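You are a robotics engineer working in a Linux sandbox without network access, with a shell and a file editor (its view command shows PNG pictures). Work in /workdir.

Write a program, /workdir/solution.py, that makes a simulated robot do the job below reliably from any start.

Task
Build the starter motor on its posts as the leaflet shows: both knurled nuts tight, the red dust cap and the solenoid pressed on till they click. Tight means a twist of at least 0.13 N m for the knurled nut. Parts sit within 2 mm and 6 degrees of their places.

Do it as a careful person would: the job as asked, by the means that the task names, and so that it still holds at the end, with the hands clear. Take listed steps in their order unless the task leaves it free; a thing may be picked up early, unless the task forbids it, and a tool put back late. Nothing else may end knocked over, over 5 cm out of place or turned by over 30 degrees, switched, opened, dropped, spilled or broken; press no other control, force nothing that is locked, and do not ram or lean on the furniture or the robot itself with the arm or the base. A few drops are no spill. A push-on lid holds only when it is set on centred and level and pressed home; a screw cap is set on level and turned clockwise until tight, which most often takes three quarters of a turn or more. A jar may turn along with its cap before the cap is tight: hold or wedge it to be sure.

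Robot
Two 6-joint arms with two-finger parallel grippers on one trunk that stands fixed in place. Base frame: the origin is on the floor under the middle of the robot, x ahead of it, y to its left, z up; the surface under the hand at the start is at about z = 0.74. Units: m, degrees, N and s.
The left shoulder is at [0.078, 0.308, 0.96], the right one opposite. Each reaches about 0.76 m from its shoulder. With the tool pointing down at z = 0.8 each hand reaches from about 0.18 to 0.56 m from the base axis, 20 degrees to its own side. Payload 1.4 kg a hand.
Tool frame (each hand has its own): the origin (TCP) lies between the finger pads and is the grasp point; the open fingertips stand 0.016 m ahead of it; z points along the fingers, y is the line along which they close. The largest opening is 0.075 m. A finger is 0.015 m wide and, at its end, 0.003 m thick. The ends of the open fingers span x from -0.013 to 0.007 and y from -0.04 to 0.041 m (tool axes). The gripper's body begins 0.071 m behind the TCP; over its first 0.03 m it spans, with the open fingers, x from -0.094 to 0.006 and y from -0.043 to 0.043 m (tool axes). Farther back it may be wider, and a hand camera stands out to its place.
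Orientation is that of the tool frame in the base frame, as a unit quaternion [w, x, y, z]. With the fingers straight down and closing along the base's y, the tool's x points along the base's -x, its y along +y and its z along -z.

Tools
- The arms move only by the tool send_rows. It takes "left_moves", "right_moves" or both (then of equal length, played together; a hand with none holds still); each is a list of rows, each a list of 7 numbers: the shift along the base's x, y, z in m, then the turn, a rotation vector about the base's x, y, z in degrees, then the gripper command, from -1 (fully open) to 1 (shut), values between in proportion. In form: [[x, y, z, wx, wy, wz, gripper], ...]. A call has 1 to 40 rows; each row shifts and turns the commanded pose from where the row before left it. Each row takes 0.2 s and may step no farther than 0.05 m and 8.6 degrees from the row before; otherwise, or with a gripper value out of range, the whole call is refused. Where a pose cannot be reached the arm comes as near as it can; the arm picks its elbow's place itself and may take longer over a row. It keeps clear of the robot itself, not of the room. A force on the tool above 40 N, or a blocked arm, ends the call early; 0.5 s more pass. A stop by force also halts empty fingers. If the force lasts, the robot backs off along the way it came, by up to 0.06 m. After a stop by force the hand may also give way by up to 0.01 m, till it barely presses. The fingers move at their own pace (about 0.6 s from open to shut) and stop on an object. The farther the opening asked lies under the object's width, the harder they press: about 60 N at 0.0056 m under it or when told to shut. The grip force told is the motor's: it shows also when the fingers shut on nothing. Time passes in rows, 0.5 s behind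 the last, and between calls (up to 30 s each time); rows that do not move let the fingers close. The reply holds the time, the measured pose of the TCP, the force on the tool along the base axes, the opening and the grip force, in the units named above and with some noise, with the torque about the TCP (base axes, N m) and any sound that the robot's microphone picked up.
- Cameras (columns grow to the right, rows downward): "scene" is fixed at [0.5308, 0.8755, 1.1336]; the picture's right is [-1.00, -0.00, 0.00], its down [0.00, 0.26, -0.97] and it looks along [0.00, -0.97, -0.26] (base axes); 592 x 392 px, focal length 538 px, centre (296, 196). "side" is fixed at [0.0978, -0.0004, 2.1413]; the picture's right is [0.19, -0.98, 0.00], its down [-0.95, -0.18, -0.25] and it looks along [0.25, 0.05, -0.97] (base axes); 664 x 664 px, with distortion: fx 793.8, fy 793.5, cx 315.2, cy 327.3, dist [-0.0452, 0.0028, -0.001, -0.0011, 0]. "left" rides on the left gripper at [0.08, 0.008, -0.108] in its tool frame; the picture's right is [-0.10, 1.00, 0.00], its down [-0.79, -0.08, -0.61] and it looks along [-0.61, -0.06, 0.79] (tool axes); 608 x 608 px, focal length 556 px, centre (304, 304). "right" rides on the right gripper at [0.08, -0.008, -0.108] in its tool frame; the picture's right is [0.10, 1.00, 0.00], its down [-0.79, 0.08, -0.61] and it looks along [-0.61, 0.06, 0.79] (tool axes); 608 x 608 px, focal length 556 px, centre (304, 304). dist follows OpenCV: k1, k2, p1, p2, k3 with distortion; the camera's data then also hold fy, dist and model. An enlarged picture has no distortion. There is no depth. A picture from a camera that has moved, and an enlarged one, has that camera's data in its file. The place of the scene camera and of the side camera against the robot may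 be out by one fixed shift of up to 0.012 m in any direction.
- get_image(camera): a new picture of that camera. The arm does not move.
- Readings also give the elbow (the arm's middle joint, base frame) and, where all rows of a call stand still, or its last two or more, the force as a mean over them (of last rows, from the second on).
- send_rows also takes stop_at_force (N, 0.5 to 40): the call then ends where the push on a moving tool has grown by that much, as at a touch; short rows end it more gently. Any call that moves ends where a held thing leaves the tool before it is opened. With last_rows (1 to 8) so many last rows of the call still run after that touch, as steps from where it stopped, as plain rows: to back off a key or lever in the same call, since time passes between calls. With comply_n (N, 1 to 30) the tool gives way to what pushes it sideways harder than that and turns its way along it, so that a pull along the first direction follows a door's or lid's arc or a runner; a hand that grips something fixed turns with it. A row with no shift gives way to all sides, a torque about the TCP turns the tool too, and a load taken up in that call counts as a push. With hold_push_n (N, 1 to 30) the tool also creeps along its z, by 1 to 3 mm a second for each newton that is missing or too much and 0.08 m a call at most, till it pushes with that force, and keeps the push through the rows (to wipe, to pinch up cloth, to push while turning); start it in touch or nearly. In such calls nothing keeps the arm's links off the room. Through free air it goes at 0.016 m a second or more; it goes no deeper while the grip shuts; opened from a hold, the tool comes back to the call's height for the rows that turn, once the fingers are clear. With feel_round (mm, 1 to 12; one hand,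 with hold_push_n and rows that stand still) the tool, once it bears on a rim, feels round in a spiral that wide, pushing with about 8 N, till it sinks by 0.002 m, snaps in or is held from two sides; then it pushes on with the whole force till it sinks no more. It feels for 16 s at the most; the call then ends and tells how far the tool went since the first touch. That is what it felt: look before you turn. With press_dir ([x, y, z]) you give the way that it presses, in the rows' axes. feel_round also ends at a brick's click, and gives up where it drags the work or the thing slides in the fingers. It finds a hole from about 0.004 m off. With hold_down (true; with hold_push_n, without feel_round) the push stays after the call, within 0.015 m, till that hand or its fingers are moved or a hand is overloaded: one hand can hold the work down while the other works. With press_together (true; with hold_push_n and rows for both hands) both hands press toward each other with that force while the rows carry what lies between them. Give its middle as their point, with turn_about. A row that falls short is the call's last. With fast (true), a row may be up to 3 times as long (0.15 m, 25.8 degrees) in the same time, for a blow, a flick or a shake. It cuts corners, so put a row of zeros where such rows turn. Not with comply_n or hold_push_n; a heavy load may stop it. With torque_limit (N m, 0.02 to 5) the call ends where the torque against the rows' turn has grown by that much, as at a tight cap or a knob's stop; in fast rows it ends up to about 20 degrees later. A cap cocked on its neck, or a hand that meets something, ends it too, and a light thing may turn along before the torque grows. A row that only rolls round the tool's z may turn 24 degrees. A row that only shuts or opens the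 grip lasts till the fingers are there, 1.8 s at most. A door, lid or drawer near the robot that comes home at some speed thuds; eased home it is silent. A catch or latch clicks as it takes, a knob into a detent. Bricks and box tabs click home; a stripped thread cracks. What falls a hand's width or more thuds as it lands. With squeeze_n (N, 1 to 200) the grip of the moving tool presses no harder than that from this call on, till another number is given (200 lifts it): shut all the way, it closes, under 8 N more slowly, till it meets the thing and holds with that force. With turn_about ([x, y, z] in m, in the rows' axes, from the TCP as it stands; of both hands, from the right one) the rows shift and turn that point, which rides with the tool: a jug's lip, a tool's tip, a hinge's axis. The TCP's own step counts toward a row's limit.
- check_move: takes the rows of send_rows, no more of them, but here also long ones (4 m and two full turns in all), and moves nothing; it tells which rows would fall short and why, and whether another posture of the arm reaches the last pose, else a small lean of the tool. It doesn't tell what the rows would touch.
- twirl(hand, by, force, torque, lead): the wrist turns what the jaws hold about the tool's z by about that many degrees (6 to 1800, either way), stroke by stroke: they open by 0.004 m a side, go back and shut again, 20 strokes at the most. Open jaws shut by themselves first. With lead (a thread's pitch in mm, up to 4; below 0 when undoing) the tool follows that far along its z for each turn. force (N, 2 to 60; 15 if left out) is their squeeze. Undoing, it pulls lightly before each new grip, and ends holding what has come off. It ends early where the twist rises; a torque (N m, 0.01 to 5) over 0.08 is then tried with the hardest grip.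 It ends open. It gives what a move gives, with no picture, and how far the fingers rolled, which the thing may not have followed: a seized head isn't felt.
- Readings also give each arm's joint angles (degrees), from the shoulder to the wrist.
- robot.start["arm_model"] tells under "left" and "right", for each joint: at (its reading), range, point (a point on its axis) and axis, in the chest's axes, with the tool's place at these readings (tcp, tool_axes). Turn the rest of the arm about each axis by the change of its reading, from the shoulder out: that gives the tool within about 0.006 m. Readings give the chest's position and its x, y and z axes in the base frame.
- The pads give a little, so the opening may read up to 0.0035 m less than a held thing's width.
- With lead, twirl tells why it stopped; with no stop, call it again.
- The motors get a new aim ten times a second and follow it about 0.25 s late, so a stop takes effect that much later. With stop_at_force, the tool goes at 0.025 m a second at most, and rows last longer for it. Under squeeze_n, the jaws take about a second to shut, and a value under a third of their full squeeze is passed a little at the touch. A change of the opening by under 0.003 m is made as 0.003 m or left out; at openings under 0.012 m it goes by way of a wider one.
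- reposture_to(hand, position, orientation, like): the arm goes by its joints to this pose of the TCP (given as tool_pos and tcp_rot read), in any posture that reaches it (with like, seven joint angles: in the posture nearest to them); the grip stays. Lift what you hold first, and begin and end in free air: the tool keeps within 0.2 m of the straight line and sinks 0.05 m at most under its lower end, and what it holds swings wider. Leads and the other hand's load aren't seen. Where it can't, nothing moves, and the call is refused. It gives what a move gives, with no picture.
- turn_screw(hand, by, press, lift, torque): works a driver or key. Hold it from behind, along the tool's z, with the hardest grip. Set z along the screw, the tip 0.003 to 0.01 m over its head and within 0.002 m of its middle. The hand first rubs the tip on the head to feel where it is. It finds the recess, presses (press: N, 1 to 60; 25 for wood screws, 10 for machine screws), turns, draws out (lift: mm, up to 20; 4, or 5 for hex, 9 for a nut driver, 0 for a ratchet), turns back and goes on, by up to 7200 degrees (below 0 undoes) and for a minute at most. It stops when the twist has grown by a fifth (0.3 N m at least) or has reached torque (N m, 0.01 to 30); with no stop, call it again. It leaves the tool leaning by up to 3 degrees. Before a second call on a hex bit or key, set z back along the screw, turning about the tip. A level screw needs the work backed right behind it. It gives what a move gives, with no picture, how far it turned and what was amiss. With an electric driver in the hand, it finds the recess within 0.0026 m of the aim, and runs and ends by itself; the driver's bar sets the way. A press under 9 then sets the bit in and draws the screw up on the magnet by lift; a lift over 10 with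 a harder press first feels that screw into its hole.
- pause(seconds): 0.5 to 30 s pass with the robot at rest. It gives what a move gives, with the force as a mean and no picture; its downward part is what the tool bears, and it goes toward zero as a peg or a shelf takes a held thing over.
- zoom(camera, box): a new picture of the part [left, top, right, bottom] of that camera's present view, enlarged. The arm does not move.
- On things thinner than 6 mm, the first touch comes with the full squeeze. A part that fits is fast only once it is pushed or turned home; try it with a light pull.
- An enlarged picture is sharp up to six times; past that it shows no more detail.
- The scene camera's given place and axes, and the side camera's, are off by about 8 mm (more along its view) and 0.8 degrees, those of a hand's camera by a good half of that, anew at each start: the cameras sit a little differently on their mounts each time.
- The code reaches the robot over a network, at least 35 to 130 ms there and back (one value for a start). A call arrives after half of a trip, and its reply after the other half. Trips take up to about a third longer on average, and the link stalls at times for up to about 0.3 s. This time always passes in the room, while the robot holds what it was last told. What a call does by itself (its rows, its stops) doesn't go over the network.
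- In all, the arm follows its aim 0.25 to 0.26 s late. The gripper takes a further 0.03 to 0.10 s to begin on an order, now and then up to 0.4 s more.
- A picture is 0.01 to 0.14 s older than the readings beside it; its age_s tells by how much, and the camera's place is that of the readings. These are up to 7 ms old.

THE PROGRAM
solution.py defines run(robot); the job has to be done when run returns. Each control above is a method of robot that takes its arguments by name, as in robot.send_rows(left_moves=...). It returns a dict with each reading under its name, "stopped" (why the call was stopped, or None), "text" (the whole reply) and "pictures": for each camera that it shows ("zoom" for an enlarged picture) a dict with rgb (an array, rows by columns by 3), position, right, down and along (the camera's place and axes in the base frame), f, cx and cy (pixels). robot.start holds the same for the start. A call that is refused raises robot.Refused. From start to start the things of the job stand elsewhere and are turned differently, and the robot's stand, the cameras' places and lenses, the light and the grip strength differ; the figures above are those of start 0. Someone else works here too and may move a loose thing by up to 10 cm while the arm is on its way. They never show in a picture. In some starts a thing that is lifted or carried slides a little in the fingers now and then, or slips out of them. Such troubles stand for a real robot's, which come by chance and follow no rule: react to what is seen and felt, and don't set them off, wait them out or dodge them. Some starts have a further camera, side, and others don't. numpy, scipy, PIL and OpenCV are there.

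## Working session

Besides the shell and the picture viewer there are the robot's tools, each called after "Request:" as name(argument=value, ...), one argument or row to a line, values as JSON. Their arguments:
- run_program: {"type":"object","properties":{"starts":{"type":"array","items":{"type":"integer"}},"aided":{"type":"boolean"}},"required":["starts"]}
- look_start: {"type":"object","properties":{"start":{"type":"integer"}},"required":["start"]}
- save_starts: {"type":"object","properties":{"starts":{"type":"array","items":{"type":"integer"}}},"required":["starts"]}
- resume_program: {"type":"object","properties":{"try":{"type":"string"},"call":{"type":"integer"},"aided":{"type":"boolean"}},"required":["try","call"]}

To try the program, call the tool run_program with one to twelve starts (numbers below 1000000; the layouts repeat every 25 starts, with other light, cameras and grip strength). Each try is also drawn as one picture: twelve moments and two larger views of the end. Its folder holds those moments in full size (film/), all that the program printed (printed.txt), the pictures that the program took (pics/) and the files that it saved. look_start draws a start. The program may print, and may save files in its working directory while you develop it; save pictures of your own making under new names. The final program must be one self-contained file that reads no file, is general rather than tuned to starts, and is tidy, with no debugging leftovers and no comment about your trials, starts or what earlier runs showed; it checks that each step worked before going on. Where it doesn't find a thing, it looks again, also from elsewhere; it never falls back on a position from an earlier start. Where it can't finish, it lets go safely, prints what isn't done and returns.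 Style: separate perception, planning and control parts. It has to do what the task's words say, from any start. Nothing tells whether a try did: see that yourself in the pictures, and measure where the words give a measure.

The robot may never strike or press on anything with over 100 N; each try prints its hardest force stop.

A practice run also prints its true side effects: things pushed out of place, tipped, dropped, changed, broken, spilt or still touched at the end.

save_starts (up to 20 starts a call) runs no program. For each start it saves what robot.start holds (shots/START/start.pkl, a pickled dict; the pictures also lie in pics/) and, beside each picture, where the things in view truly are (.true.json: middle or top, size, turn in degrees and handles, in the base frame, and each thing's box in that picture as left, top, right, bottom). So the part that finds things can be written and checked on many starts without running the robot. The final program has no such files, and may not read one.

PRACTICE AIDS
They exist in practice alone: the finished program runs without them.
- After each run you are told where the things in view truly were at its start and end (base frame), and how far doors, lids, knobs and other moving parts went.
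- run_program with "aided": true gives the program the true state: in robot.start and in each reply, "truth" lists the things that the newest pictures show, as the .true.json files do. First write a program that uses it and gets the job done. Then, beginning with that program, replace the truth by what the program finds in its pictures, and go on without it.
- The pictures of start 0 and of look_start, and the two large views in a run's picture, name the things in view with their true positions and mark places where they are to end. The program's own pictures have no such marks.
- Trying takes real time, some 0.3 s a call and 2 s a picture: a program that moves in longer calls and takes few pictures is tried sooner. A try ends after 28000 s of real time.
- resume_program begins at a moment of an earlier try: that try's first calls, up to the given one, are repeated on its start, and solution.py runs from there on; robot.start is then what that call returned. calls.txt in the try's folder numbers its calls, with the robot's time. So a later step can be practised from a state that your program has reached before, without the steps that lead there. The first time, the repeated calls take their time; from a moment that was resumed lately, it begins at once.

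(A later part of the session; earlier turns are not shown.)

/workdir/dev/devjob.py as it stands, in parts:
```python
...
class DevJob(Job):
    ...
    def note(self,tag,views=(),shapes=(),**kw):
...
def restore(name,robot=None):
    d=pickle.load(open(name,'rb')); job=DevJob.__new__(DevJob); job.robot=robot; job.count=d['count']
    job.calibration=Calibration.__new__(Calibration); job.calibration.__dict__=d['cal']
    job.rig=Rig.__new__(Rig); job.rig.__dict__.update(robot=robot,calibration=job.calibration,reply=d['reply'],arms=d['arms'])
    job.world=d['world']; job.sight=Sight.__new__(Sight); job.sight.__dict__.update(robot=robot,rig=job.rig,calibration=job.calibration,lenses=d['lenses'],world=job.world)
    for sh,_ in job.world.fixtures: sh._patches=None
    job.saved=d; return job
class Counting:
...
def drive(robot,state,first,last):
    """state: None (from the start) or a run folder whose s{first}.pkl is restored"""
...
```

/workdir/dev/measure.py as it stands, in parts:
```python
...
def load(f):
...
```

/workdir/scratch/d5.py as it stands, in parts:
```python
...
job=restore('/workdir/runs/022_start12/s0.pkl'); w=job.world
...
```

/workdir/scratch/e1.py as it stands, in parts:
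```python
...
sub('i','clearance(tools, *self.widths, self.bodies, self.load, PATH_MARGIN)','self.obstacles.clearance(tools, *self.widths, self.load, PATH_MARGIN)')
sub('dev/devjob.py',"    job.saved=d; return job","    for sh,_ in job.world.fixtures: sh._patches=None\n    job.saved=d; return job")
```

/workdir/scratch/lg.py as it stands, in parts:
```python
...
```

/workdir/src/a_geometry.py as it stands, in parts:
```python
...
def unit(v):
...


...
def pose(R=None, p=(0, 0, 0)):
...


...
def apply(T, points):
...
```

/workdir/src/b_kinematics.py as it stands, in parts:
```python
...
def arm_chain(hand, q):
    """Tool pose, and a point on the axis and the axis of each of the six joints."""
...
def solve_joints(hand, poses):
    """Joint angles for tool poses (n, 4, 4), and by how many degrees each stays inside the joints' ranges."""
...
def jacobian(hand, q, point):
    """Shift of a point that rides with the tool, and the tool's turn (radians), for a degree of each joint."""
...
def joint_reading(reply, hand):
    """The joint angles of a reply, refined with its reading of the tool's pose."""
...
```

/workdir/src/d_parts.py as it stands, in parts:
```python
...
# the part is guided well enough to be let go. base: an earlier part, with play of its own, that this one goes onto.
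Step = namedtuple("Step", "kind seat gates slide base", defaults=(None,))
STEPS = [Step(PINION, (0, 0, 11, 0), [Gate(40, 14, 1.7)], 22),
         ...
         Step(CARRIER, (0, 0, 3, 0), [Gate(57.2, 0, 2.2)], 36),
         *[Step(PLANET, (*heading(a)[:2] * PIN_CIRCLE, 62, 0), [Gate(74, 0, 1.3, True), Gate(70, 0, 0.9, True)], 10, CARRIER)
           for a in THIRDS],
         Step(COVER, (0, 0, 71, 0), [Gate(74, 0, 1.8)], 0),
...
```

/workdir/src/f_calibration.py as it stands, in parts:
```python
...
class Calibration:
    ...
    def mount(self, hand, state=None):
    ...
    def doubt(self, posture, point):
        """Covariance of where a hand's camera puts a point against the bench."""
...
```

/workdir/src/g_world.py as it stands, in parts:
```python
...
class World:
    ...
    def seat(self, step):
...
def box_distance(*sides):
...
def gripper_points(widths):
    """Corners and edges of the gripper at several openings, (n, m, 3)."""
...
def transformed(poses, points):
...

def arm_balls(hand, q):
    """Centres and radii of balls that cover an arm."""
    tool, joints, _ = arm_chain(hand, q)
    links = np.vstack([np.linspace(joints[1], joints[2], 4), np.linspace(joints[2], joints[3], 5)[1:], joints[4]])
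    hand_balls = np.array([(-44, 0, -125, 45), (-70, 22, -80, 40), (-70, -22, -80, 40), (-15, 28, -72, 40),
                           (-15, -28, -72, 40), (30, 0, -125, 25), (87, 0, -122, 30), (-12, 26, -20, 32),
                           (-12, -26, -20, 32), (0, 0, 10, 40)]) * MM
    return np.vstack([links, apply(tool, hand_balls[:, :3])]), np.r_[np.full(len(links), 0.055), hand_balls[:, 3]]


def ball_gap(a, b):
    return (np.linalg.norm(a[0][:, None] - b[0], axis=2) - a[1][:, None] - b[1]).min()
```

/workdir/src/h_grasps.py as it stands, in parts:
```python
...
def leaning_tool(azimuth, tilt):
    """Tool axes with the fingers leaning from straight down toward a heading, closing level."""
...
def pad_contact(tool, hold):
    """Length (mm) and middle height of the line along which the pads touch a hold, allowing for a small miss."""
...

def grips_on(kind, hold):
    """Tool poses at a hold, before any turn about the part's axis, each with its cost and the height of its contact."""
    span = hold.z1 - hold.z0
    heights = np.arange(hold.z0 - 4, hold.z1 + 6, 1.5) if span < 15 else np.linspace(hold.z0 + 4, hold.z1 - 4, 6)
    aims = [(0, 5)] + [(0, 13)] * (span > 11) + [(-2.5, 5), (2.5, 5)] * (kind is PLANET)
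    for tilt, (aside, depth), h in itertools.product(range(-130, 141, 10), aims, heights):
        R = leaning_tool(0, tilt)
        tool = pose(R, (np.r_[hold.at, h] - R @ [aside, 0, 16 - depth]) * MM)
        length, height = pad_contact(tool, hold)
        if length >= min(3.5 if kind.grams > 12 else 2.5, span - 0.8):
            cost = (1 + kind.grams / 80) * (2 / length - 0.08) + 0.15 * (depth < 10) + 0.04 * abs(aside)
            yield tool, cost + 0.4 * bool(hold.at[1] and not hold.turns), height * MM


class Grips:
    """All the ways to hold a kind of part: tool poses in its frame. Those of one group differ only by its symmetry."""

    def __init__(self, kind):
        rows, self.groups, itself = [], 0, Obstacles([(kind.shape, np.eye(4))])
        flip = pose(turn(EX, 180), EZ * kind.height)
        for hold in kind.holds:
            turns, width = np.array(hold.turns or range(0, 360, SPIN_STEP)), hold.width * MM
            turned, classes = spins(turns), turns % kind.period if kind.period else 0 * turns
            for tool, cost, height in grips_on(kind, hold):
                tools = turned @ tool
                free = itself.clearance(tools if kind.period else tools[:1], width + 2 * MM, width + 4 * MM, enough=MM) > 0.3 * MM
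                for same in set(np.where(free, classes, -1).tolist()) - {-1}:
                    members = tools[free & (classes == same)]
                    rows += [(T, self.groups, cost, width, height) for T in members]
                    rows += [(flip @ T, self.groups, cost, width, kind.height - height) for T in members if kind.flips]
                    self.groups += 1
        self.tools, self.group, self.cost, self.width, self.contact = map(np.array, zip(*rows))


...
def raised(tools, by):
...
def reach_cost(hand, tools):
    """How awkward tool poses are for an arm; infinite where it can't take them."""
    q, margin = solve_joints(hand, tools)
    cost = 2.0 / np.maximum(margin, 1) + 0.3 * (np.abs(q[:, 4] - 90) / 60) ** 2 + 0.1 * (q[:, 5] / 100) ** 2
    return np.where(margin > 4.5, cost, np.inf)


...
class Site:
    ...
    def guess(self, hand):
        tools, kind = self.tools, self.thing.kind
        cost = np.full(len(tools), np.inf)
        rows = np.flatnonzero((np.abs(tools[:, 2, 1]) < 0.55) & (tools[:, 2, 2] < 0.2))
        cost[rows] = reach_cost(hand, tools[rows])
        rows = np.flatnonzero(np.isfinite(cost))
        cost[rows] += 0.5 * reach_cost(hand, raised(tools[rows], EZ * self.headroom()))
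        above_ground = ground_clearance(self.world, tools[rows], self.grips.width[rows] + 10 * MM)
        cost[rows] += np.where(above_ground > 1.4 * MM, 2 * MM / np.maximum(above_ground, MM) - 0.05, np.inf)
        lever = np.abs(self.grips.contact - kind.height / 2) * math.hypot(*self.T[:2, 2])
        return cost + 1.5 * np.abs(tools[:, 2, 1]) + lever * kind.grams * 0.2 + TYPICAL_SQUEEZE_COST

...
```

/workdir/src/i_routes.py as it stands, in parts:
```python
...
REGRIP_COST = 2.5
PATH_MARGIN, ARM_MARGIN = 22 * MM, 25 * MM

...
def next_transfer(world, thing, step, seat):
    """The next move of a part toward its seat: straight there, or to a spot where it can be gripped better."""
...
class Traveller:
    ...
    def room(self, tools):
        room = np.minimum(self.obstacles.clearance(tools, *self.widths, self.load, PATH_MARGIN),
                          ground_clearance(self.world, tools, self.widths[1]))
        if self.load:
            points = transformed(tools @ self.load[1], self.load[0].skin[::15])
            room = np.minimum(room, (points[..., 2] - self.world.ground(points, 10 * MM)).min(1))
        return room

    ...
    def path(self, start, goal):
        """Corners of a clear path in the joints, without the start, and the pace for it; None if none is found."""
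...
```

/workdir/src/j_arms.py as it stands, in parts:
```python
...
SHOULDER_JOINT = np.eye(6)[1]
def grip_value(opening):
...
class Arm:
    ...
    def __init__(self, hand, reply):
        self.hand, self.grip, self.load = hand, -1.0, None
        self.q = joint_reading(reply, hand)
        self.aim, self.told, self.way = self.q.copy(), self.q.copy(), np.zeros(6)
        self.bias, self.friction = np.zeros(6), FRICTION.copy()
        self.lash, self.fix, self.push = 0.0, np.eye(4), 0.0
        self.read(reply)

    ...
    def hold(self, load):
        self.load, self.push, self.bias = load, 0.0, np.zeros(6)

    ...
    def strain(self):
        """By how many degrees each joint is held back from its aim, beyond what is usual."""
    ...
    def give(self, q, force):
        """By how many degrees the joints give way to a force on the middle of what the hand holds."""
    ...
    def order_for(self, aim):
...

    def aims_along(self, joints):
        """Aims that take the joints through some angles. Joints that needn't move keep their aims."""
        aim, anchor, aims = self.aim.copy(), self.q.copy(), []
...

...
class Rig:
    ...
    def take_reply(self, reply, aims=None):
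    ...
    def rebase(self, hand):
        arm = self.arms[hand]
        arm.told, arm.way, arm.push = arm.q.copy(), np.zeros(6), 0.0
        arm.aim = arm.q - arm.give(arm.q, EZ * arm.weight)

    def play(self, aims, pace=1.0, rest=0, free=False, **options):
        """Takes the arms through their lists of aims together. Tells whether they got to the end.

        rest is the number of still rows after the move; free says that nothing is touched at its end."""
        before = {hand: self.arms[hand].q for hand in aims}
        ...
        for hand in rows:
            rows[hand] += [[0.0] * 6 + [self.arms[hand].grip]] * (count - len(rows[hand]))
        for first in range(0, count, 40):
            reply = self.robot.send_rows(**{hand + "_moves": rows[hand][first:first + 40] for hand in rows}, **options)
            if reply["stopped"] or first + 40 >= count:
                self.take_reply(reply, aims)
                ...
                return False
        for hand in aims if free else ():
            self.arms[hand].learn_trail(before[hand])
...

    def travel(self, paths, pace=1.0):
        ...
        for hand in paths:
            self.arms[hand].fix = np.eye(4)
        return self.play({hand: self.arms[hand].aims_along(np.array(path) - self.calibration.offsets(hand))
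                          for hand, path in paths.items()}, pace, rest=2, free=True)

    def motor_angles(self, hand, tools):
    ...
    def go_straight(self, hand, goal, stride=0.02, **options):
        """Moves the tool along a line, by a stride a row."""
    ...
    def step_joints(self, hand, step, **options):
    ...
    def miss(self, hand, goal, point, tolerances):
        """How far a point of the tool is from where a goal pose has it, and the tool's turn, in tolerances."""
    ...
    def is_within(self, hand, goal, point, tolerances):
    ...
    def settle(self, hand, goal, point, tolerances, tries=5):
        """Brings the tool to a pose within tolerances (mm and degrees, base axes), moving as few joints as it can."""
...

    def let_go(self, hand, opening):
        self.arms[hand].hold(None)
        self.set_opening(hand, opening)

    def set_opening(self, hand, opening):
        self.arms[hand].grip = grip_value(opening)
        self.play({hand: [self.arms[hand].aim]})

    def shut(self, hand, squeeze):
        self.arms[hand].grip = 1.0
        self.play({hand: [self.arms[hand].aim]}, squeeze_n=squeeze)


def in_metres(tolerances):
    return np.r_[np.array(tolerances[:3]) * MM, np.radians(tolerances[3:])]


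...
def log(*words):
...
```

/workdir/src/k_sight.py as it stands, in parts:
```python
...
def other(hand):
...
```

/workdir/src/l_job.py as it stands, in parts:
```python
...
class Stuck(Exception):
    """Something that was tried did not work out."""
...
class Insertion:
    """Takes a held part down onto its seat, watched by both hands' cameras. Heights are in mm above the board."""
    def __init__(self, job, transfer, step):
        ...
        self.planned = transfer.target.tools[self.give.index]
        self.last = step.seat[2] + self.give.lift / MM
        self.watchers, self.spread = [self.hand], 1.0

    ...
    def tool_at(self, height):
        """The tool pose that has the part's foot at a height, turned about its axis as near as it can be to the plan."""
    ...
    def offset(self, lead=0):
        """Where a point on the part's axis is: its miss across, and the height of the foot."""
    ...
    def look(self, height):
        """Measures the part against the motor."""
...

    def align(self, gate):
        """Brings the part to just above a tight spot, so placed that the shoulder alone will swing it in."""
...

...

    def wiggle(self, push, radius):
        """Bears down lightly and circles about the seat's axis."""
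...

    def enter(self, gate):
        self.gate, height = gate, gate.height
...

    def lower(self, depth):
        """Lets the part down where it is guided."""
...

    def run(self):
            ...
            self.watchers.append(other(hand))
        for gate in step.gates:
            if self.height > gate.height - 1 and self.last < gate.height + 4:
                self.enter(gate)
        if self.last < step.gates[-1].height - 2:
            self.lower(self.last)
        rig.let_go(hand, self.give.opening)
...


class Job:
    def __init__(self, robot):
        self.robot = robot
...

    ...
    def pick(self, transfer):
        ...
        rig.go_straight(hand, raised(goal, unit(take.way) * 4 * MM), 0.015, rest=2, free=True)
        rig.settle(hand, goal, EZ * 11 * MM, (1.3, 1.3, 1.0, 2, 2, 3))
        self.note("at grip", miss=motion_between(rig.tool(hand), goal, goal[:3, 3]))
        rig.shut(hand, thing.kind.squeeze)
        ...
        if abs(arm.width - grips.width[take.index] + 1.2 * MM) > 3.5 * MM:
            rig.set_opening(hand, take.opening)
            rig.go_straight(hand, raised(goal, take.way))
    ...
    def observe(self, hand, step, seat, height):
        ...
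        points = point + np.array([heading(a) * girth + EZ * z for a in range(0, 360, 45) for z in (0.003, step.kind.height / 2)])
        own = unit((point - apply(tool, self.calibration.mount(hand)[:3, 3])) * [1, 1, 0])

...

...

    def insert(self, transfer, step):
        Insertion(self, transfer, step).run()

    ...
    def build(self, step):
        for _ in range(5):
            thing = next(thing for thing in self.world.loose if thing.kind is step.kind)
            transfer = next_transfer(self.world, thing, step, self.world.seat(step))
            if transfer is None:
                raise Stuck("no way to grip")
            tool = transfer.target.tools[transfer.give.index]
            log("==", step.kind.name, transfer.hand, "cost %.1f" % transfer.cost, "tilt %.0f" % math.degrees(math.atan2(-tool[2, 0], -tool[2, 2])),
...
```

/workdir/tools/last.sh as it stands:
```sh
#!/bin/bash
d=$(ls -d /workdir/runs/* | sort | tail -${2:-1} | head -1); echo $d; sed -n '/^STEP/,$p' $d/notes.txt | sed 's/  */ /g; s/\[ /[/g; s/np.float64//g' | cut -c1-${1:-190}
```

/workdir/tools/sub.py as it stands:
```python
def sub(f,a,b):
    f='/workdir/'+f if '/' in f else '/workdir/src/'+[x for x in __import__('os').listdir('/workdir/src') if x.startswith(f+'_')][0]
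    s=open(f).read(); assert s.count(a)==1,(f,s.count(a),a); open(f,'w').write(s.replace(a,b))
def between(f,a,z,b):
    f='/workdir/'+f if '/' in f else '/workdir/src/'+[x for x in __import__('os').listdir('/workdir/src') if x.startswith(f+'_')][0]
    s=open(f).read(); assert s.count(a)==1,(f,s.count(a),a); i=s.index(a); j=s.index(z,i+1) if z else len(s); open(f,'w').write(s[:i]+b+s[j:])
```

```bash
cd /workdir && cat > scratch/e3.py <<'EOF'
import sys; sys.path.insert(0,'tools')
from sub import *
between('g','def arm_balls(hand, q):','def ball_gap','''# The robot keeps these balls (x, y, z, radius in the tool frame) away from its trunk and its other arm.
HAND_BALLS = np.array([(x, k * y, z, r) for k in (-1, 1) for x, y, z, r in (
    (-62, 43, -73, 55), (-7, 37, -62, 51), (3, 27, 16, 36), (95, 10, -130, 27), (-45, 0, -150, 48))]) * MM


def trunk_gap(tools):
    x, y, z = transformed(tools, HAND_BALLS[:, :3]).T
    return (box_distance(x - 0.139, np.abs(y) - 0.42, z - 0.87).T - HAND_BALLS[:, 3]).min(1)


def arm_balls(hand, q):
    """Centres and radii of balls that cover an arm."""
    tool, joints, _ = arm_chain(hand, q)
    links = np.vstack([np.linspace(joints[1], joints[2], 4), np.linspace(joints[2], joints[3], 5)[1:], joints[4]])
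    return np.vstack([links, apply(tool, HAND_BALLS[:, :3])]), np.r_[np.full(len(links), 0.062), HAND_BALLS[:, 3]]


''')
sub('h','return np.where(margin > 4.5, cost, np.inf)','room = trunk_gap(tools)\n    return np.where((margin > 4.5) & (room > 3 * MM), cost + 0.5 * (room < 18 * MM), np.inf)')
sub('i','''        if self.load:
            points = transformed(tools @''','''        room = np.minimum(room, trunk_gap(tools) + 10 * MM)
        if self.load:
            points = transformed(tools @''')
sub('i','PATH_MARGIN, ARM_MARGIN = 22 * MM, 25 * MM','PATH_MARGIN, ARM_MARGIN = 22 * MM, 22 * MM')
# grips
between('h','def grips_on(kind, hold):','class Grips:','''def aims_on(kind, hold):
    """Tilts of the tool, points of its pads (mm from their middle, and from their tips) and heights to put those at."""
    span = hold.z1 - hold.z0
    heights = np.arange(hold.z0 - 4, hold.z1 + 6, 1.5) if span < 15 else np.linspace(hold.z0 + 4, hold.z1 - 4, 6)
    yield from itertools.product(range(-130, 141, 10), [(0, 5)] + [(0, 13)] * (span > 11), heights)
    if kind is PLANET:
        yield from itertools.product(range(-45, -9, 5), [(-4.8, 0)], [hold.z1 - 2.3])


def grips_on(kind, hold):
    """Tool poses at a hold, before any turn about the part's axis, with cost, height of the contact and tilt."""
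    least = min(1.2 if kind is PLANET else 3.5 if kind.grams > 12 else 2.5, hold.z1 - hold.z0 - 0.8)
    for tilt, (aside, depth), h in aims_on(kind, hold):
        R = leaning_tool(0, tilt)
        tool = pose(R, (np.r_[hold.at, h] - R @ [aside, 0, 16 - depth]) * MM)
        length, height = pad_contact(tool, hold)
        if length >= least:
            cost = (1 + kind.grams / 80) * (2 / length - 0.08) + 0.15 * (depth < 10)
            yield tool, cost + 0.4 * bool(hold.at[1] and not hold.turns), height * MM, tilt


''')
sub('h','for tool, cost, height in grips_on','for tool, cost, height, tilt in grips_on')
sub('h','rows += [(T, self.groups, cost, width, height) for T in members]','rows += [(T, self.groups, cost, width, height, tilt) for T in members]')
sub('h','kind.height - height) for T','kind.height - height, tilt) for T')
sub('h','self.width, self.contact = map','self.width, self.contact, self.tilt = map')
sub('h','''        rows = np.flatnonzero((np.abs(tools[:, 2, 1]) < 0.55) & (tools[:, 2, 2] < 0.2))
''','''        least, most = self.step.tilts if self.step else ANY_TILT
        rows = np.flatnonzero((np.abs(tools[:, 2, 1]) < 0.55) & (tools[:, 2, 2] < 0.2)
                              & (self.grips.tilt >= least) & (self.grips.tilt <= most))
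        if self.step and kind is PLANET:
            rows = rows[self.grips.contact[rows] > kind.height - 1.6 * MM]
''')
sub('d','''Step = namedtuple("Step", "kind seat gates slide base", defaults=(None,))''','''# tilts: how the tool may lean against the part's axis.
ANY_TILT = -180, 180
Step = namedtuple("Step", "kind seat gates slide base tilts", defaults=(None, ANY_TILT))''')
sub('d','''[Gate(74, 0, 1.3, True), Gate(70, 0, 0.9, True)], 10, CARRIER)
           for a in THIRDS]''','''[Gate(74, 0, 1.5, True), Gate(70, 0, 0.8, True)], 8, CARRIER,
                (-45, -10)) for a in THIRDS]''')
# arms
sub('j','self.lash, self.fix, self.push = 0.0, np.eye(4), 0.0','self.lash, self.fix, self.push, self.astray = 0.0, np.eye(4), 0.0, False')
sub('j','''        arm.told, arm.way, arm.push = arm.q.copy(), np.zeros(6), 0.0
        arm.aim = arm.q - arm.give(arm.q, EZ * arm.weight)
''','''        arm.told, arm.way, arm.push, arm.astray = arm.q.copy(), np.zeros(6), 0.0, True
        arm.aim = arm.q - arm.give(arm.q, EZ * arm.weight)

    def resync(self, hand):
        """Gives an arm in free air its order anew, whole, after a move that fell short left that order in doubt."""
        arm = self.arms[hand]
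        arm.aim, arm.way = arm.q.copy(), np.zeros(6)
        order = arm.order_for(arm.aim)
        tool = arm_chain(hand, order)[0]
        try:
            self.take_reply(self.robot.reposture_to(hand=hand, position=tool[:3, 3].tolist(), like=np.insert(order, 2, 0).tolist(),
                                                    orientation=np.roll(Rotation.from_matrix(tool[:3, :3]).as_quat(), 1).tolist()))
            arm.told, arm.bias, arm.astray = order, np.zeros(6), False
        except self.robot.Refused as refusal:
            log("refused:", refusal)
''')
between('j','''            if reply["stopped"] or first + 40''','''        for hand in aims if free''','''            trouble = reply["stopped"] or ("out of reach" in reply["text"] and "a pose was out of reach")
            if trouble or first + 40 >= count:
                self.take_reply(reply, aims)
            if trouble:
                log("stopped:", trouble)
                for hand in aims:
                    self.rebase(hand)
                return False
''')
sub('j','''            self.arms[hand].fix = np.eye(4)
        return self.play''','''            self.arms[hand].fix = np.eye(4)
            if self.arms[hand].astray:
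                self.resync(hand)
        return self.play''')
sub('j','''        self.arms[hand].grip = grip_value(opening)
        self.play({hand: [self.arms[hand].aim]})
''','''        self.arms[hand].grip = grip_value(opening)
        self.play({hand: [self.arms[hand].slack_aim()]})
''')
sub('j','self.play({hand: [self.arms[hand].aim]}, squeeze_n=squeeze)','self.play({hand: [self.arms[hand].slack_aim()]}, squeeze_n=squeeze)')
sub('j','''    def aims_along(self, joints):''','''    def slack_aim(self):
        """The aim that urges no joint on, so that the arm stays where it is."""
        self.way = np.zeros(6)
        return self.q + self.bias

    def aims_along(self, joints):''')
sub('j','self.load, self.push, self.bias = load, 0.0, np.zeros(6)','self.load, self.push, self.bias = load, 0.0, self.bias * (self.weight < 0.3)')
sub('l','own = unit((point - apply(tool, self.calibration.mount(hand)[:3, 3])) * [1, 1, 0])','own = unit(point - apply(tool, self.calibration.mount(hand)[:3, 3]))')
sub('dev/devjob.py',"    job.saved=d; return job","    for a in job.rig.arms.values(): a.__dict__.setdefault('astray',False)\n    job.saved=d; return job")
EOF
python3 scratch/e3.py && python3 scratch/d5.py 2>&1 | cut -c1-150 | head -20; cat > scratch/k4.py <<'EOF'
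import sys,os,re; sys.path.insert(0,'/workdir/dev'); os.chdir('/workdir/scratch')
from devjob import *
C=pickle.load(open('/workdir/runs/024_start12/checks.pkl','rb')); st=pickle.load(open('/workdir/shots/12/start.pkl','rb'))
g=[[],[]]
for h,tools,t in C:
    m=re.search(r'\(row (\d+): ([^;]*); short by ([\d.]+) m',t); ob=arm_balls(other(h),joint_reading(st,other(h)))
    if m and 'other' in m.group(2): g[1].append(ball_gap(arm_balls(h,solve_joints(h,tools[int(m.group(1))-1])[0][0]),ob))
    elif not m: g[0].append(ball_gap(arm_balls(h,solve_joints(h,tools[-1])[0][0]),ob))
print(np.sort(g[1])[::-1][:10]*1e3,np.sort(g[0])[:20]*1e3)
EOF
python3 scratch/k4.py
```

```text
pinion drive right 3.2 [ 0.21  0.84 -0.5 ] lift 9 w 0.022 direct 2.0s
shift fork left 2.1 [ 0.43  0.25 -0.87] lift 0 w 0.012199999999999999 stage 5.9s
ring gear left 2.4 [ 0.55  0.33 -0.77] lift 3 w 0.052000000000000005 direct 1.6s
planet carrier left 3.2 [ 0.84 -0.21 -0.5 ] lift 31 w 0.0374 direct 8.2s
planet gear right 2.9 [ 0.    0.77 -0.64] lift 0 w 0.016 stage 1.7s
planet gear left 4.3 [-0.08 -0.33 -0.94] lift 8 w 0.016 direct 0.2s
planet gear left 3.2 [ 0.17 -0.04 -0.98] lift 0 w 0.016 stage 1.3s
gear cover plate left 2.1 [ 0.01 -0.77 -0.64] lift 0 w 0.02 direct 0.3s
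armature left 0.7 [ 0.17 -0.04 -0.98] lift 0 w 0.0424 direct 1.6s
field frame left 0.7 [ 0.48 -0.12 -0.87] lift 0 w 0.06 direct 1.8s
brush plate left 1.7 [ 0.12 -0.12 -0.98] lift 0 w 0.047200000000000006 direct 1.5s
end bracket left 1.4 [ 0.09 -0.15 -0.98] lift 0 w 0.02 direct 3.0s
dust cap right 3.8 [-0.04 -0.17 -0.98] lift 0 w 0.026000000000000002 stage 4.7s
knurled nut right 1.5 [ 0.54  0.55 -0.64] lift 0 w 0.018000000000000002 direct 2.4s
knurled nut left 2.0 [ 0.15 -0.09 -0.98] lift 0 w 0.018000000000000002 direct 0.6s
solenoid plunger right 1.1 [ 0.  0. -1.] lift 0 w 0.022 direct 1.2s
return spring right 1.3 [ 0.25  0.44 -0.87] lift 0 w 0.0126 direct 2.9s
solenoid right 1.4 [-0.33  0.55 -0.77] lift 0 w 0.042 direct 0.4s
         16133078 function calls (16131865 primitive calls) in 41.334 seconds

[15.44 12.77  9.73  8.52  5.67  4.86  4.79  4.46  0.24 -0.83] [-69.85 -36.08 -32.13 -31.67 -18.45 -16.83 -12.58 -10.34  -8.58  -7.74  -5.85  -4.49  -3.51  -1.26  -1.22   0.1    3.04   4.04   4.44   6.36]
```

```bash
cd /workdir && cat > scratch/e4.py <<'EOF'
import sys; sys.path.insert(0,'tools')
from sub import *
sub('d','True)], 8, CARRIER,','True)], 10, CARRIER,')
sub('h','height * MM, tilt\n','height * MM, tilt, depth == 0\n')
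sub('h','with cost, height of the contact and tilt."""','with cost, height of the contact, tilt, and\n    whether only the corners of the fingers hold."""')
sub('h','for tool, cost, height, tilt in grips_on','for tool, cost, height, *style in grips_on')
sub('h','width, height, tilt) for T','width, height, *style) for T')
sub('h','kind.height - height, tilt) for T','kind.height - height, *style) for T')
sub('h','self.contact, self.tilt = map','self.contact, self.tilt, self.shallow = map')
sub('h','rows = rows[self.grips.contact[rows] > kind.height - 1.6 * MM]','rows, self.lifts = rows[self.grips.shallow[rows]], self.lifts[-1:]')
between('l','    def align(self, gate):','    def wiggle(self','''    def align(self, above, aside):
        """Brings the part to a height over the next tight spot, so placed that the shoulder alone will swing it in."""
        height, lead, play, _ = self.gate
        rig, hand, dropped = self.rig, self.hand, self.last > height + 1
        if self.height > above + 10:
            rig.go_straight(hand, self.tool_at(above + 5), 0.008, rest=2, free=True)
        across = max((0.45 if dropped else 0.55) * play, 0.35)
        tolerances = across, across, min(above - height - 1, 1.6), 2.0, 2.0, 1.5 if self.step.kind.period else 10
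        for attempt in range(4 if dropped else 3):
            self.look(height + lead)
            sink = jacobian(hand, rig.joints(hand), self.point(height + lead))[:3, 1]
            goal = raised(self.tool_at(above), (sink / sink[2] * [1, 1, 0] * (above - height) * (not dropped) + aside) * MM)
            point = apply(self.arm.load.T, EZ * lead * MM)
            self.job.note("miss", miss=rig.miss(hand, goal, point, tolerances) * in_metres(tolerances), foot=self.offset(lead))
            if rig.is_within(hand, goal, point, np.multiply(tolerances, 1.25 + 0.15 * attempt)):
                break
            done = rig.settle(hand, goal, point, tolerances, 7 if dropped else 5)
            self.job.note("settled", done=done, foot=self.offset(lead))

    def swing_down(self, depth, strain=0.7):
        """Lowers the part with the shoulder alone, until it is at a depth or bears on something."""
        rig, arm = self.rig, self.arm
        for _ in range(5):
            sink = jacobian(self.hand, rig.joints(self.hand), self.point(self.height))[2, 1]
            if self.height < depth + 1 or (arm.way[1] > 0 and arm.strain[1] > strain):
                break
            rig.step_joints(self.hand, SHOULDER_JOINT * min(self.height - depth, 6) * MM / -sink, rest=1)
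            self.job.note("swing", foot=self.offset(), strain=arm.strain)
        return self.height < depth + 1.4

''')
between('l','    def enter(self, gate):','    def lower(self','''    def enter(self, gate, depth):
        """Takes the part through a tight spot, feeling round for it where it does not go in at once."""
        self.gate, gentle = gate, self.step.kind is PLANET
        above = max(np.clip(self.height, gate.height + 2, gate.height + 3), self.last)
        for attempt, aside in enumerate((0 * EX, 0 * EX, EY, -EY, -EX, EX)):
            self.align(above, aside * gate.play)
            if self.last > gate.height + 1 or self.swing_down(depth, 0.45 if gentle else 0.7):
                return
            if not gentle:
                self.wiggle(min(1.5 + attempt, 4), min(2 + 0.7 * attempt, 4))
            if self.height < depth + 1.4:
                return
            self.rig.go_straight(self.hand, self.tool_at(above + 1), 0.004, rest=1)
            self.spread = 1.0
        raise Stuck("the part does not go in")

''')
sub('l','''        for gate in step.gates:
            if self.height > gate.height - 1 and self.last < gate.height + 4:
                self.enter(gate)
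        if self.last < step.gates[-1].height - 2:
''','''        for gate, floor in zip(step.gates, [gate.height + 2 for gate in step.gates[1:]] + [self.last]):
            if self.height > gate.height - 1 and self.last < gate.height + 4:
                self.enter(gate, max(gate.height - 3.5, floor, self.last))
        if self.last < step.gates[-1].height - 2.5:
''')
sub('l','self.last = step.seat[2] + self.give.lift / MM','self.last = step.gates[-1].height - 2 if step.kind is PLANET else step.seat[2] + self.give.lift / MM')
sub('l','''        rig.settle(hand, goal, EZ * 11 * MM, (1.3, 1.3, 1.0, 2, 2, 3))
''','''        rig.settle(hand, goal, EZ * 13 * MM, (1.0, 1.0, 0.4, 3, 3, 4) if grips.shallow[take.index] else (1.3, 1.3, 1.0, 2, 2, 3), 7)
''')
EOF
python3 scratch/e4.py && cat > solution.py <<'EOF'
import sys
sys.path.insert(0,'/workdir/dev')
from devjob import *
def run(robot):
    drive(robot,'023_start12',4,12)
EOF
```

```text
(no output)
```

Request:
resume_program(
  try="023_start12",
  call=143,
)

```text
start 12: the program ran to its end; ended at 271 s after 25 calls; force stops 0; side effects: none; picture: runs/025_start12/film.png
truly, at the start (base frame, m): pinion drive middle [0.624, 0.023, 0.761], turned -26.0 degrees; shift fork middle [0.6, 0.102, 0.76], turned 170.0 degrees; ring gear middle [0.332, 0.312, 0.762], turned 48.0 degrees; planet carrier middle [0.458, -0.085, 0.785], turned -14.0 degrees; planet gear middle [0.65, -0.07, 0.744], turned -172.0 degrees; planet gear middle [0.577, 0.041, 0.756], turned 63.0 degrees; planet gear middle [0.276, -0.086, 0.744], turned 23.0 degrees; gear cover plate middle [0.637, 0.171, 0.746], turned -16.0 degrees; starter armature middle [0.29, 0.138, 0.791], turned 11.0 degrees; field frame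 middle [0.552, 0.268, 0.792], turned -90.0 degrees; brush plate middle [0.395, 0.151, 0.759], turned -155.0 degrees; end bracket middle [0.438, 0.314, 0.764], turned -174.0 degrees; solenoid plunger middle [0.304, -0.274, 0.762], turned -178.0 degrees; return spring middle [0.563, -0.14, 0.763], turned -96.0 degrees; knurled nut middle [0.508, -0.102, 0.758], turned -40.0 degrees; knurled nut middle [0.276, -0.179, 0.746], turned 28.0 degrees
truly, at the end (base frame, m): pinion drive middle [0.427, 0.055, 0.785], turned 29.0 degrees; shift fork middle [0.426, 0.027, 0.807], turned -90.0 degrees; ring gear middle [0.427, 0.055, 0.817], turned -166.0 degrees; planet carrier middle [0.427, 0.055, 0.79], turned 29.0 degrees; planet gear middle [0.339, 0.256, 0.756], turned -116.0 degrees; planet gear middle [0.579, 0.035, 0.756], turned 74.0 degrees; planet gear middle [0.276, -0.086, 0.744], turned 23.0 degrees; gear cover plate middle [0.637, 0.171, 0.746], turned -16.0 degrees; starter armature middle [0.29, 0.138, 0.791], turned 11.0 degrees; field frame middle [0.552, 0.268, 0.792], turned -90.0 degrees; brush plate middle [0.395, 0.151, 0.759], turned -155.0 degrees; end bracket middle [0.438, 0.314, 0.764], turned -174.0 degrees; solenoid plunger middle [0.304, -0.274, 0.762], turned -178.0 degrees; return spring middle [0.563, -0.14, 0.763], turned -96.0 degrees; knurled nut middle [0.508, -0.102, 0.758], turned -40.0 degrees; knurled nut middle [0.276, -0.179, 0.746], turned 28.0 degrees
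```

```bash
cd /workdir && tools/last.sh 170 | grep -v "^ *[0-9]* [0-9.]* \(out\|base\)" | head -150
```

```text
/workdir/runs/025_start12
STEP 4 call 143 real 0 in calls 0
== planet gear right cost 2.9 tilt 50 lift 0.0 stage t 228.8
 71 234.0 locate score [0.84] n [104] moved [-3.97 1.55 0.33 0.06 -0.17 -0.11]
 72 236.5 at grip miss [0.52 -0.26 0.69 -0. -0.4 0. ]
 73 237.8 shut width 0.0177 miss [1.06 0.92 1.06 0.07 -0.66 0.1 ]
 74 238.7 lifted miss [1.42 -0.14 7.55 0.15 -0.39 -0.07] grams 20
== planet gear left cost 4.8 tilt -30 lift 0.01 direct t 252.2
 76 262.3 locate score [0.64] n [94] moved [-3.84 0.24 0.06 2.33 -0.89 0.02]
 77 267.7 at grip miss [-0.44 0.66 -0.42 -0.21 -0. -0.41]
 78 269.2 shut width 0.0039 miss [0.3 0.72 -1.58 -0.15 -0.31 -0.43]
Traceback (most recent call last):
 File "/workdir/dev/devjob.py", line 74, in drive
 if i<last: job.build(STEPS[i])
 ~~~~~~~~~^^^^^^^^^^
 File "/workdir/src/l_job.py", line 342, in build
 self.pick(transfer)
 ~~~~~~~~~^^^^^^^^^^
 File "/workdir/src/l_job.py", line 286, in pick
 raise Stuck("the grip missed")
l_job.Stuck: the grip missed
```

```bash
cd /workdir && cat > scratch/lg2.py <<'EOF'
import sys,os; sys.path.insert(0,'/workdir/dev'); os.chdir('/workdir/scratch')
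from devjob import *
for run in sys.argv[1:]:
  L=pickle.load(open('/workdir/runs/%s/log.pkl'%run,'rb')); prev={}
  for e in L:
    if e['call']=='send_rows':
        r=e['reply']
        for h in HANDS:
            if h+'_moves' in e['kw']:
                q=joint_reading(r,h); aim,way=e['aims'][h]
                if 'squeeze_n' in e['kw']:
                    q0,aim0,way0,n0,t0=prev[h]; print(e['n'],h[0],'dt %.1f'%(r['t']-t0),n0,'before aim-q',aim0-q0,way0.astype(int),'new aim-q0',aim-q0,'dq',q-q0)
                prev[h]=q,aim,way,len(e['kw'][h+'_moves']),r['t']
EOF
python3 scratch/lg2.py 023_start12 025_start12; python3 scratch/lg.py 025_start12 160 168 | cut -c1-150
```

```text
21 r dt 1.9 2 before aim-q [ 0.13  0.45  0.27  0.15 -0.09  0.03] [ 1  1 -1  1 -1  1] new aim-q0 [ 0.13  0.45  0.27  0.15 -0.09  0.03] dq [ 0.05 -0.01 -0.13  0.01  0.02 -0.  ]
46 l dt 1.8 3 before aim-q [ 0.2   1.28 -0.27 -0.4   0.08  0.11] [ 1  1  1 -1  1  1] new aim-q0 [ 0.2   1.28 -0.27 -0.4   0.08  0.11] dq [ 0.08  0.3  -0.02 -0.13  0.07 -0.01]
60 l dt 1.8 2 before aim-q [ 0.11  0.58 -0.69  0.5   0.21  0.43] [ 1  1 -1  1  1  1] new aim-q0 [ 0.11  0.58 -0.69  0.5   0.21  0.43] dq [ 0.08  0.06 -0.55  0.5   0.03  0.26]
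88 l dt 1.5 2 before aim-q [ 0.01 -1.41  0.66 -0.4  -0.39  0.51] [-1 -1  1 -1 -1  1] new aim-q0 [ 0.01 -1.41  0.66 -0.4  -0.39  0.51] dq [-0.01 -0.41  0.34 -0.23  0.01  0.01]
118 r dt 1.4 3 before aim-q [ 0.35  0.53  0.05 -0.43  0.08 -0.16] [ 1  1  1 -1 -1 -1] new aim-q0 [ 0.35  0.53  0.05 -0.43  0.08 -0.16] dq [-0.07 -0.02  0.03 -0.19 -0.11 -0.  ]
148 r dt 2.2 2 before aim-q [ 0.27  0.25  1.   -0.47 -0.08  0.23] [ 1  1  1 -1 -1  1] new aim-q0 [ 0.27  0.25  1.   -0.47 -0.08  0.23] dq [ 0.03  0.22 -0.01  0.01 -0.    0.01]
227 l dt 2.0 2 before aim-q [ 0.06  0.65  0.36 -0.41 -0.19  0.27] [-1  1  1 -1 -1  1] new aim-q0 [ 0.06  0.65  0.36 -0.41 -0.19  0.27] dq [-0.01  0.04  0.29 -0.41 -0.12  0.08]
278 l dt 1.8 2 before aim-q [ 0.24  1.96  0.15 -1.36 -1.01  0.3 ] [ 1  1  1 -1 -1  1] new aim-q0 [ 0.24  1.96  0.15 -1.36 -1.01  0.3 ] dq [-0.04 -0.03  0.37 -0.42 -0.06 -0.01]
327 l dt 1.6 3 before aim-q [ 0.56  1.08  3.68 -5.38  0.75 -0.01] [ 1  1  1 -1  1 -1] new aim-q0 [ 0.56  1.08  3.68 -5.38  0.75 -0.01] dq [-0.01  0.04  0.33 -0.83  0.12 -0.11]
148 r dt 1.3 2 before aim-q [ 0.21  0.28  1.19 -0.51  0.05 -0.13] [ 1  1  1 -1  1  1] new aim-q0 [ 0.04 -0.1   0.4  -0.04 -0.08 -0.07] dq [-0.12 -0.05  0.02  0.31 -0.    0.01]
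166 l dt 1.5 2 before aim-q [ 0.27 -1.45  1.13 -0.69  0.69  0.49] [ 1 -1  1 -1  1  1] new aim-q0 [ 0.29 -0.72  0.66 -0.34 -0.03  0.19] dq [-0.01 -0.04 -0.19  0.49 -0.14  0.04]
161 263.9 l 4 q [ 15.4  70.9  49.6  48.8  63.7 111.9] aim-q [ 0.35 -1.83  0.85 -0.64  0.37  0.39] way [ 1 -1  1 -1  1  1]  
162 264.8 l 2 q [ 15.5  70.3  49.7  48.9  64.  112.4] aim-q [ 0.29 -1.44  0.81 -0.69  0.26  0.21] way [ 1 -1  1 -1  1  1]  
163 265.8 l 2 q [ 15.5  70.3  49.7  48.8  64.  112.4] aim-q [ 0.25 -1.46  1.19 -1.05  0.27  0.46] way [ 1 -1  1 -1  1  1]  
164 266.8 l 2 q [ 15.5  70.3  49.7  48.6  64.  112.4] aim-q [ 0.26 -1.47  1.3  -0.99  0.56  0.48] way [ 1 -1  1 -1  1  1]  
165 267.7 l 2 q [ 15.5  70.3  50.   48.3  64.  112.4] aim-q [ 0.27 -1.45  1.13 -0.69  0.69  0.49] way [ 1 -1  1 -1  1  1]  
166 269.2 l 1 q [ 15.5  70.2  49.8  48.8  63.9 112.4] aim-q [ 0.3  -0.68  0.85 -0.83  0.11  0.14] way [0 0 0 0 0 0]  
167 270.5 l 1 q [ 15.6  70.3  49.8  48.8  63.9 112.5] aim-q [ 0.18 -0.74  0.67 -0.33 -0.06  0.1 ] way [0 0 0 0 0 0]  
168 271.4 l 2 q [ 15.3  67.9  48.4  53.1  63.5 112. ] aim-q [ 0.05 -1.49  0.63 -0.67 -0.18 -0.11] way [-1 -1 -1  1 -1 -1]  
```

```bash
cd /workdir && cat > scratch/e5.py <<'EOF'
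import sys; sys.path.insert(0,'tools')
from sub import *
between('j','    def slack_aim(self):','    def aims_along','''    def slack_aim(self):
        """An aim that urges the joints on less, so that a jolt leaves the arm where it is."""
        way, self.way = self.way, np.zeros(6)
        return self.aim - way * 0.7 * FRICTION

''')
sub('j','def play(self, aims, pace=1.0, rest=0, free=False, **options):','def play(self, aims, pace=1.0, rest=0, free=False, grip=None, **options):')
sub('j','rest is the number of still rows after the move; free says that nothing is touched at its end."""','rest is the number of still rows after the move, and grip their grip; free says that nothing is touched."""')
sub('j','''            rows[hand] += [[0.0] * 6''','''            self.arms[hand].grip = self.arms[hand].grip if grip is None else grip
            rows[hand] += [[0.0] * 6''')
between('j','    def let_go(self, hand, opening):','def in_metres','''    def let_go(self, hand, opening):
        arm = self.arms[hand]
        arm.hold(None)
        arm.grip = grip_value(opening)
        self.play({hand: [arm.slack_aim()]}, rest=1)

    def shut(self, hand, squeeze):
        self.play({hand: [self.arms[hand].slack_aim()]}, rest=1, grip=1.0, squeeze_n=squeeze)


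''')
sub('h','[hold.z1 - 2.3]','[hold.z1 - 2.5]')
between('l','    def enter(self, gate, depth):','    def lower(self','''    def enter(self, gate, depth):
        """Takes the part through a tight spot, feeling round for it where it does not go in at once."""
        self.gate = gate
        above = max(np.clip(self.height, gate.height + 2, gate.height + 3), self.last)
        for attempt, aside in enumerate((0 * EX, 0 * EX, EY, -EY, -EX, EX)):
            self.align(above, aside * gate.play)
            if self.last > gate.height + 1 or self.goes_in(depth, attempt):
                return
            self.rig.go_straight(self.hand, self.tool_at(above + 1), 0.004, rest=1)
            self.spread = 1.0
        raise Stuck("the part does not go in")

    def goes_in(self, depth, attempt):
        if not self.swing_down(depth):
            self.wiggle(min(1.5 + attempt, 4), min(2 + 0.7 * attempt, 4))
        return self.height < depth + 1.4

''')
sub('l','self.last = step.gates[-1].height - 2 if step.kind is PLANET else step.seat[2] + self.give.lift / MM','self.last = step.seat[2] + self.give.lift / MM')
sub('l','''class Job:
''','''class PlanetInsertion(Insertion):
    """A planet is taken down until it has caught its pin, or as far as the ring's rim lets the fingers go."""

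    def __init__(self, job, transfer, step):
        super().__init__(job, transfer, step)
        self.rim, self.pin = (gate.height for gate in step.gates)
        self.last = self.pin - 2

    def goes_in(self, depth, attempt):
        if self.swing_down(depth, strain=0.45):
            return True
        tips = apply(inv(self.arm.load.T), gripper_points(np.array([self.arm.width]))[0])[:, 2].min() / MM
        self.job.note("tips", tips=tips)
        if self.gate.height > self.pin or self.rim - tips < self.pin - 1.2:
            return False
        self.look(self.pin)
        return math.hypot(*self.offset()[:2]) < 0.55 + 0.1 * attempt


class Job:
''')
sub('l','        Insertion(self, transfer, step).run()','        (PlanetInsertion if step.kind is PLANET else Insertion)(self, transfer, step).run()')
sub('l','rig.set_opening(hand, take.opening)','rig.let_go(hand, take.opening)')
sub('l','''            thing = next(thing for thing in self.world.loose if thing.kind is step.kind)
            transfer = next_transfer(self.world, thing, step, self.world.seat(step))
            if transfer is None:
                raise Stuck("no way to grip")
''','''            things = [thing for thing in self.world.loose if thing.kind is step.kind]
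            transfers = [next_transfer(self.world, thing, step, self.world.seat(step)) for thing in things]
            if not any(transfers):
                raise Stuck("no way to grip")
            transfer = min(filter(None, transfers), key=lambda transfer: transfer.cost + 10 * (transfer.target.step is None))
''')
EOF
python3 scratch/e5.py
```

```text
(no output)
```

Request:
resume_program(
  try="023_start12",
  call=143,
)

```text
start 12: the program ran to its end; ended at 254 s after 14 calls; force stops 0; side effects: none; picture: runs/026_start12/film.png
truly, at the start (base frame, m): pinion drive middle [0.624, 0.023, 0.761], turned -26.0 degrees; shift fork middle [0.6, 0.102, 0.76], turned 170.0 degrees; ring gear middle [0.332, 0.312, 0.762], turned 48.0 degrees; planet carrier middle [0.458, -0.085, 0.785], turned -14.0 degrees; planet gear middle [0.65, -0.07, 0.744], turned -172.0 degrees; planet gear middle [0.577, 0.041, 0.756], turned 63.0 degrees; planet gear middle [0.276, -0.086, 0.744], turned 23.0 degrees; gear cover plate middle [0.637, 0.171, 0.746], turned -16.0 degrees; starter armature middle [0.29, 0.138, 0.791], turned 11.0 degrees; field frame middle [0.552, 0.268, 0.792], turned -90.0 degrees; brush plate middle [0.395, 0.151, 0.759], turned -155.0 degrees; end bracket middle [0.438, 0.314, 0.764], turned -174.0 degrees; solenoid plunger middle [0.304, -0.274, 0.762], turned -178.0 degrees; return spring middle [0.563, -0.14, 0.763], turned -96.0 degrees; knurled nut middle [0.508, -0.102, 0.758], turned -40.0 degrees; knurled nut middle [0.276, -0.179, 0.746], turned 28.0 degrees
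truly, at the end (base frame, m): shift fork middle [0.426, 0.027, 0.807], turned -90.0 degrees; ring gear middle [0.427, 0.055, 0.817], turned -166.0 degrees; planet carrier middle [0.427, 0.055, 0.79], turned 29.0 degrees; planet gear middle [0.577, 0.041, 0.756], turned 63.0 degrees; planet gear middle [0.276, -0.086, 0.744], turned 23.0 degrees; gear cover plate middle [0.637, 0.171, 0.746], turned -16.0 degrees; starter armature middle [0.29, 0.138, 0.791], turned 11.0 degrees; field frame middle [0.552, 0.268, 0.792], turned -90.0 degrees; brush plate middle [0.395, 0.151, 0.759], turned -155.0 degrees; end bracket middle [0.438, 0.314, 0.764], turned -174.0 degrees; solenoid plunger middle [0.304, -0.274, 0.762], turned -178.0 degrees; return spring middle [0.563, -0.14, 0.763], turned -96.0 degrees; knurled nut middle [0.508, -0.102, 0.758], turned -40.0 degrees; knurled nut middle [0.276, -0.179, 0.746], turned 28.0 degrees; dust cap middle [0.286, 0.037, 0.746], turned 22.0 degrees; starter solenoid coil middle [0.631, -0.192, 0.761], turned 67.0 degrees
```

```bash
cd /workdir && tools/last.sh 170 | grep -v "^ *[0-9]* [0-9.]* \(out\|base\)" | head -150
```

```text
/workdir/runs/026_start12
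STEP 4 call 143 real 0 in calls 0
== planet gear left cost 4.6 tilt -25 lift 0.01 direct t 228.8
 71 240.5 locate score [0.48] n [113] moved [-4.56 -1.07 0.1 0.35 0.4 -0.27]
 72 249.4 at grip miss [0.69 -0.27 0.12 -0.23 -0.12 -0.13]
 73 251.6 shut width 0.0 miss [-0.28 0.39 -1.11 0. 0.27 -0.09]
Traceback (most recent call last):
 File "/workdir/dev/devjob.py", line 74, in drive
 if i<last: job.build(STEPS[i])
 ~~~~~~~~~^^^^^^^^^^
 File "/workdir/src/l_job.py", line 363, in build
 self.pick(transfer)
 ~~~~~~~~~^^^^^^^^^^
 File "/workdir/src/l_job.py", line 306, in pick
 raise Stuck("the grip missed")
l_job.Stuck: the grip missed
```

```bash
cd /workdir && python3 tools/montage.py scratch/m.png 2 1 runs/026_start12/n/071_locate.jpg runs/025_start12/n/076_locate.jpg; python3 scratch/lg.py 026_start12 144 168 | cut -c1-150; ls runs/026_start12/film
```

```text
144 236.2 r 16 q [-26.5   0.6  88.3  80.6  86.3 -15.4] aim-q [ 0.05  0.3  -0.89  0.66  0.39  0.25] way [-1 -1 -1  1  1  1]  
145 240.5 l 18 q [ 15.5  74.3  34.4  62.3  65.6 111.8] aim-q [ 0.12 -1.89  4.7  -2.48 -0.04  0.28] way [-1  1 -1  1 -1  1]  
147 242.0 l 4 q [ 16.   74.4  39.6  57.6  66.  111.9] aim-q [ 0.45 -2.29  3.22 -2.11  0.61  0.34] way [ 1 -1  1 -1  1  1]  
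148 243.2 l 3 q [ 16.2  73.7  41.9  56.   65.6 111.9] aim-q [ 0.27 -1.66  1.4  -1.   -0.37 -0.15] way [ 1 -1  1 -1 -1 -1]  
149 244.2 l 2 q [ 16.2  73.5  40.8  55.7  66.1 112. ] aim-q [ 0.24 -1.38  1.06 -0.68  0.4   0.21] way [ 1 -1 -1 -1  1  1]  
150 245.3 l 3 q [ 16.3  73.2  42.7  55.3  66.2 112.4] aim-q [ 0.15 -1.12  0.69 -0.31  0.33  0.07] way [ 1 -1  1 -1  1  1]  
151 246.3 l 2 q [ 16.2  73.2  42.7  55.3  66.2 112.4] aim-q [ 0.23 -1.1   0.39 -0.33  0.71  0.1 ] way [ 1 -1 -1 -1  1  1]  
152 247.3 l 2 q [ 16.3  73.2  41.6  56.1  66.7 112.4] aim-q [ 0.18 -1.09  1.43 -1.07  0.37  0.28] way [ 1 -1 -1 -1  1  1]  
153 248.4 l 3 q [ 16.3  73.2  42.3  55.3  66.5 112.4] aim-q [ 0.17 -1.13  1.47 -0.77 -0.26  0.24] way [ 1 -1  1 -1 -1  1]  
154 249.4 l 2 q [ 16.3  73.2  42.6  55.4  66.4 112.2] aim-q [ 0.21 -1.09  1.3  -0.87 -0.21 -0.02] way [ 1 -1  1 -1 -1 -1]  
155 251.6 l 2 q [ 16.3  72.9  42.9  54.9  66.3 112.2] aim-q [ 0.09 -0.52  0.72 -0.18  0.1   0.14] way [0 0 0 0 0 0]  
156 252.8 l 2 q [ 16.2  72.9  42.9  54.9  66.3 112.2] aim-q [ 0.16 -0.51  0.73 -0.19  0.11  0.16] way [0 0 0 0 0 0]  
157 253.7 l 2 q [ 16.   71.9  40.5  59.9  66.3 112.1] aim-q [ 0.06 -2.05  0.84 -0.36  0.09 -0.14] way [-1 -1 -1  1  0 -1]  
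00_229s.png
01_229s.png
02_229s.png
03_242s.png
04_242s.png
05_242s.png
06_242s.png
07_242s.png
08_242s.png
09_254s.png
10_254s.png
11_254s.png
```

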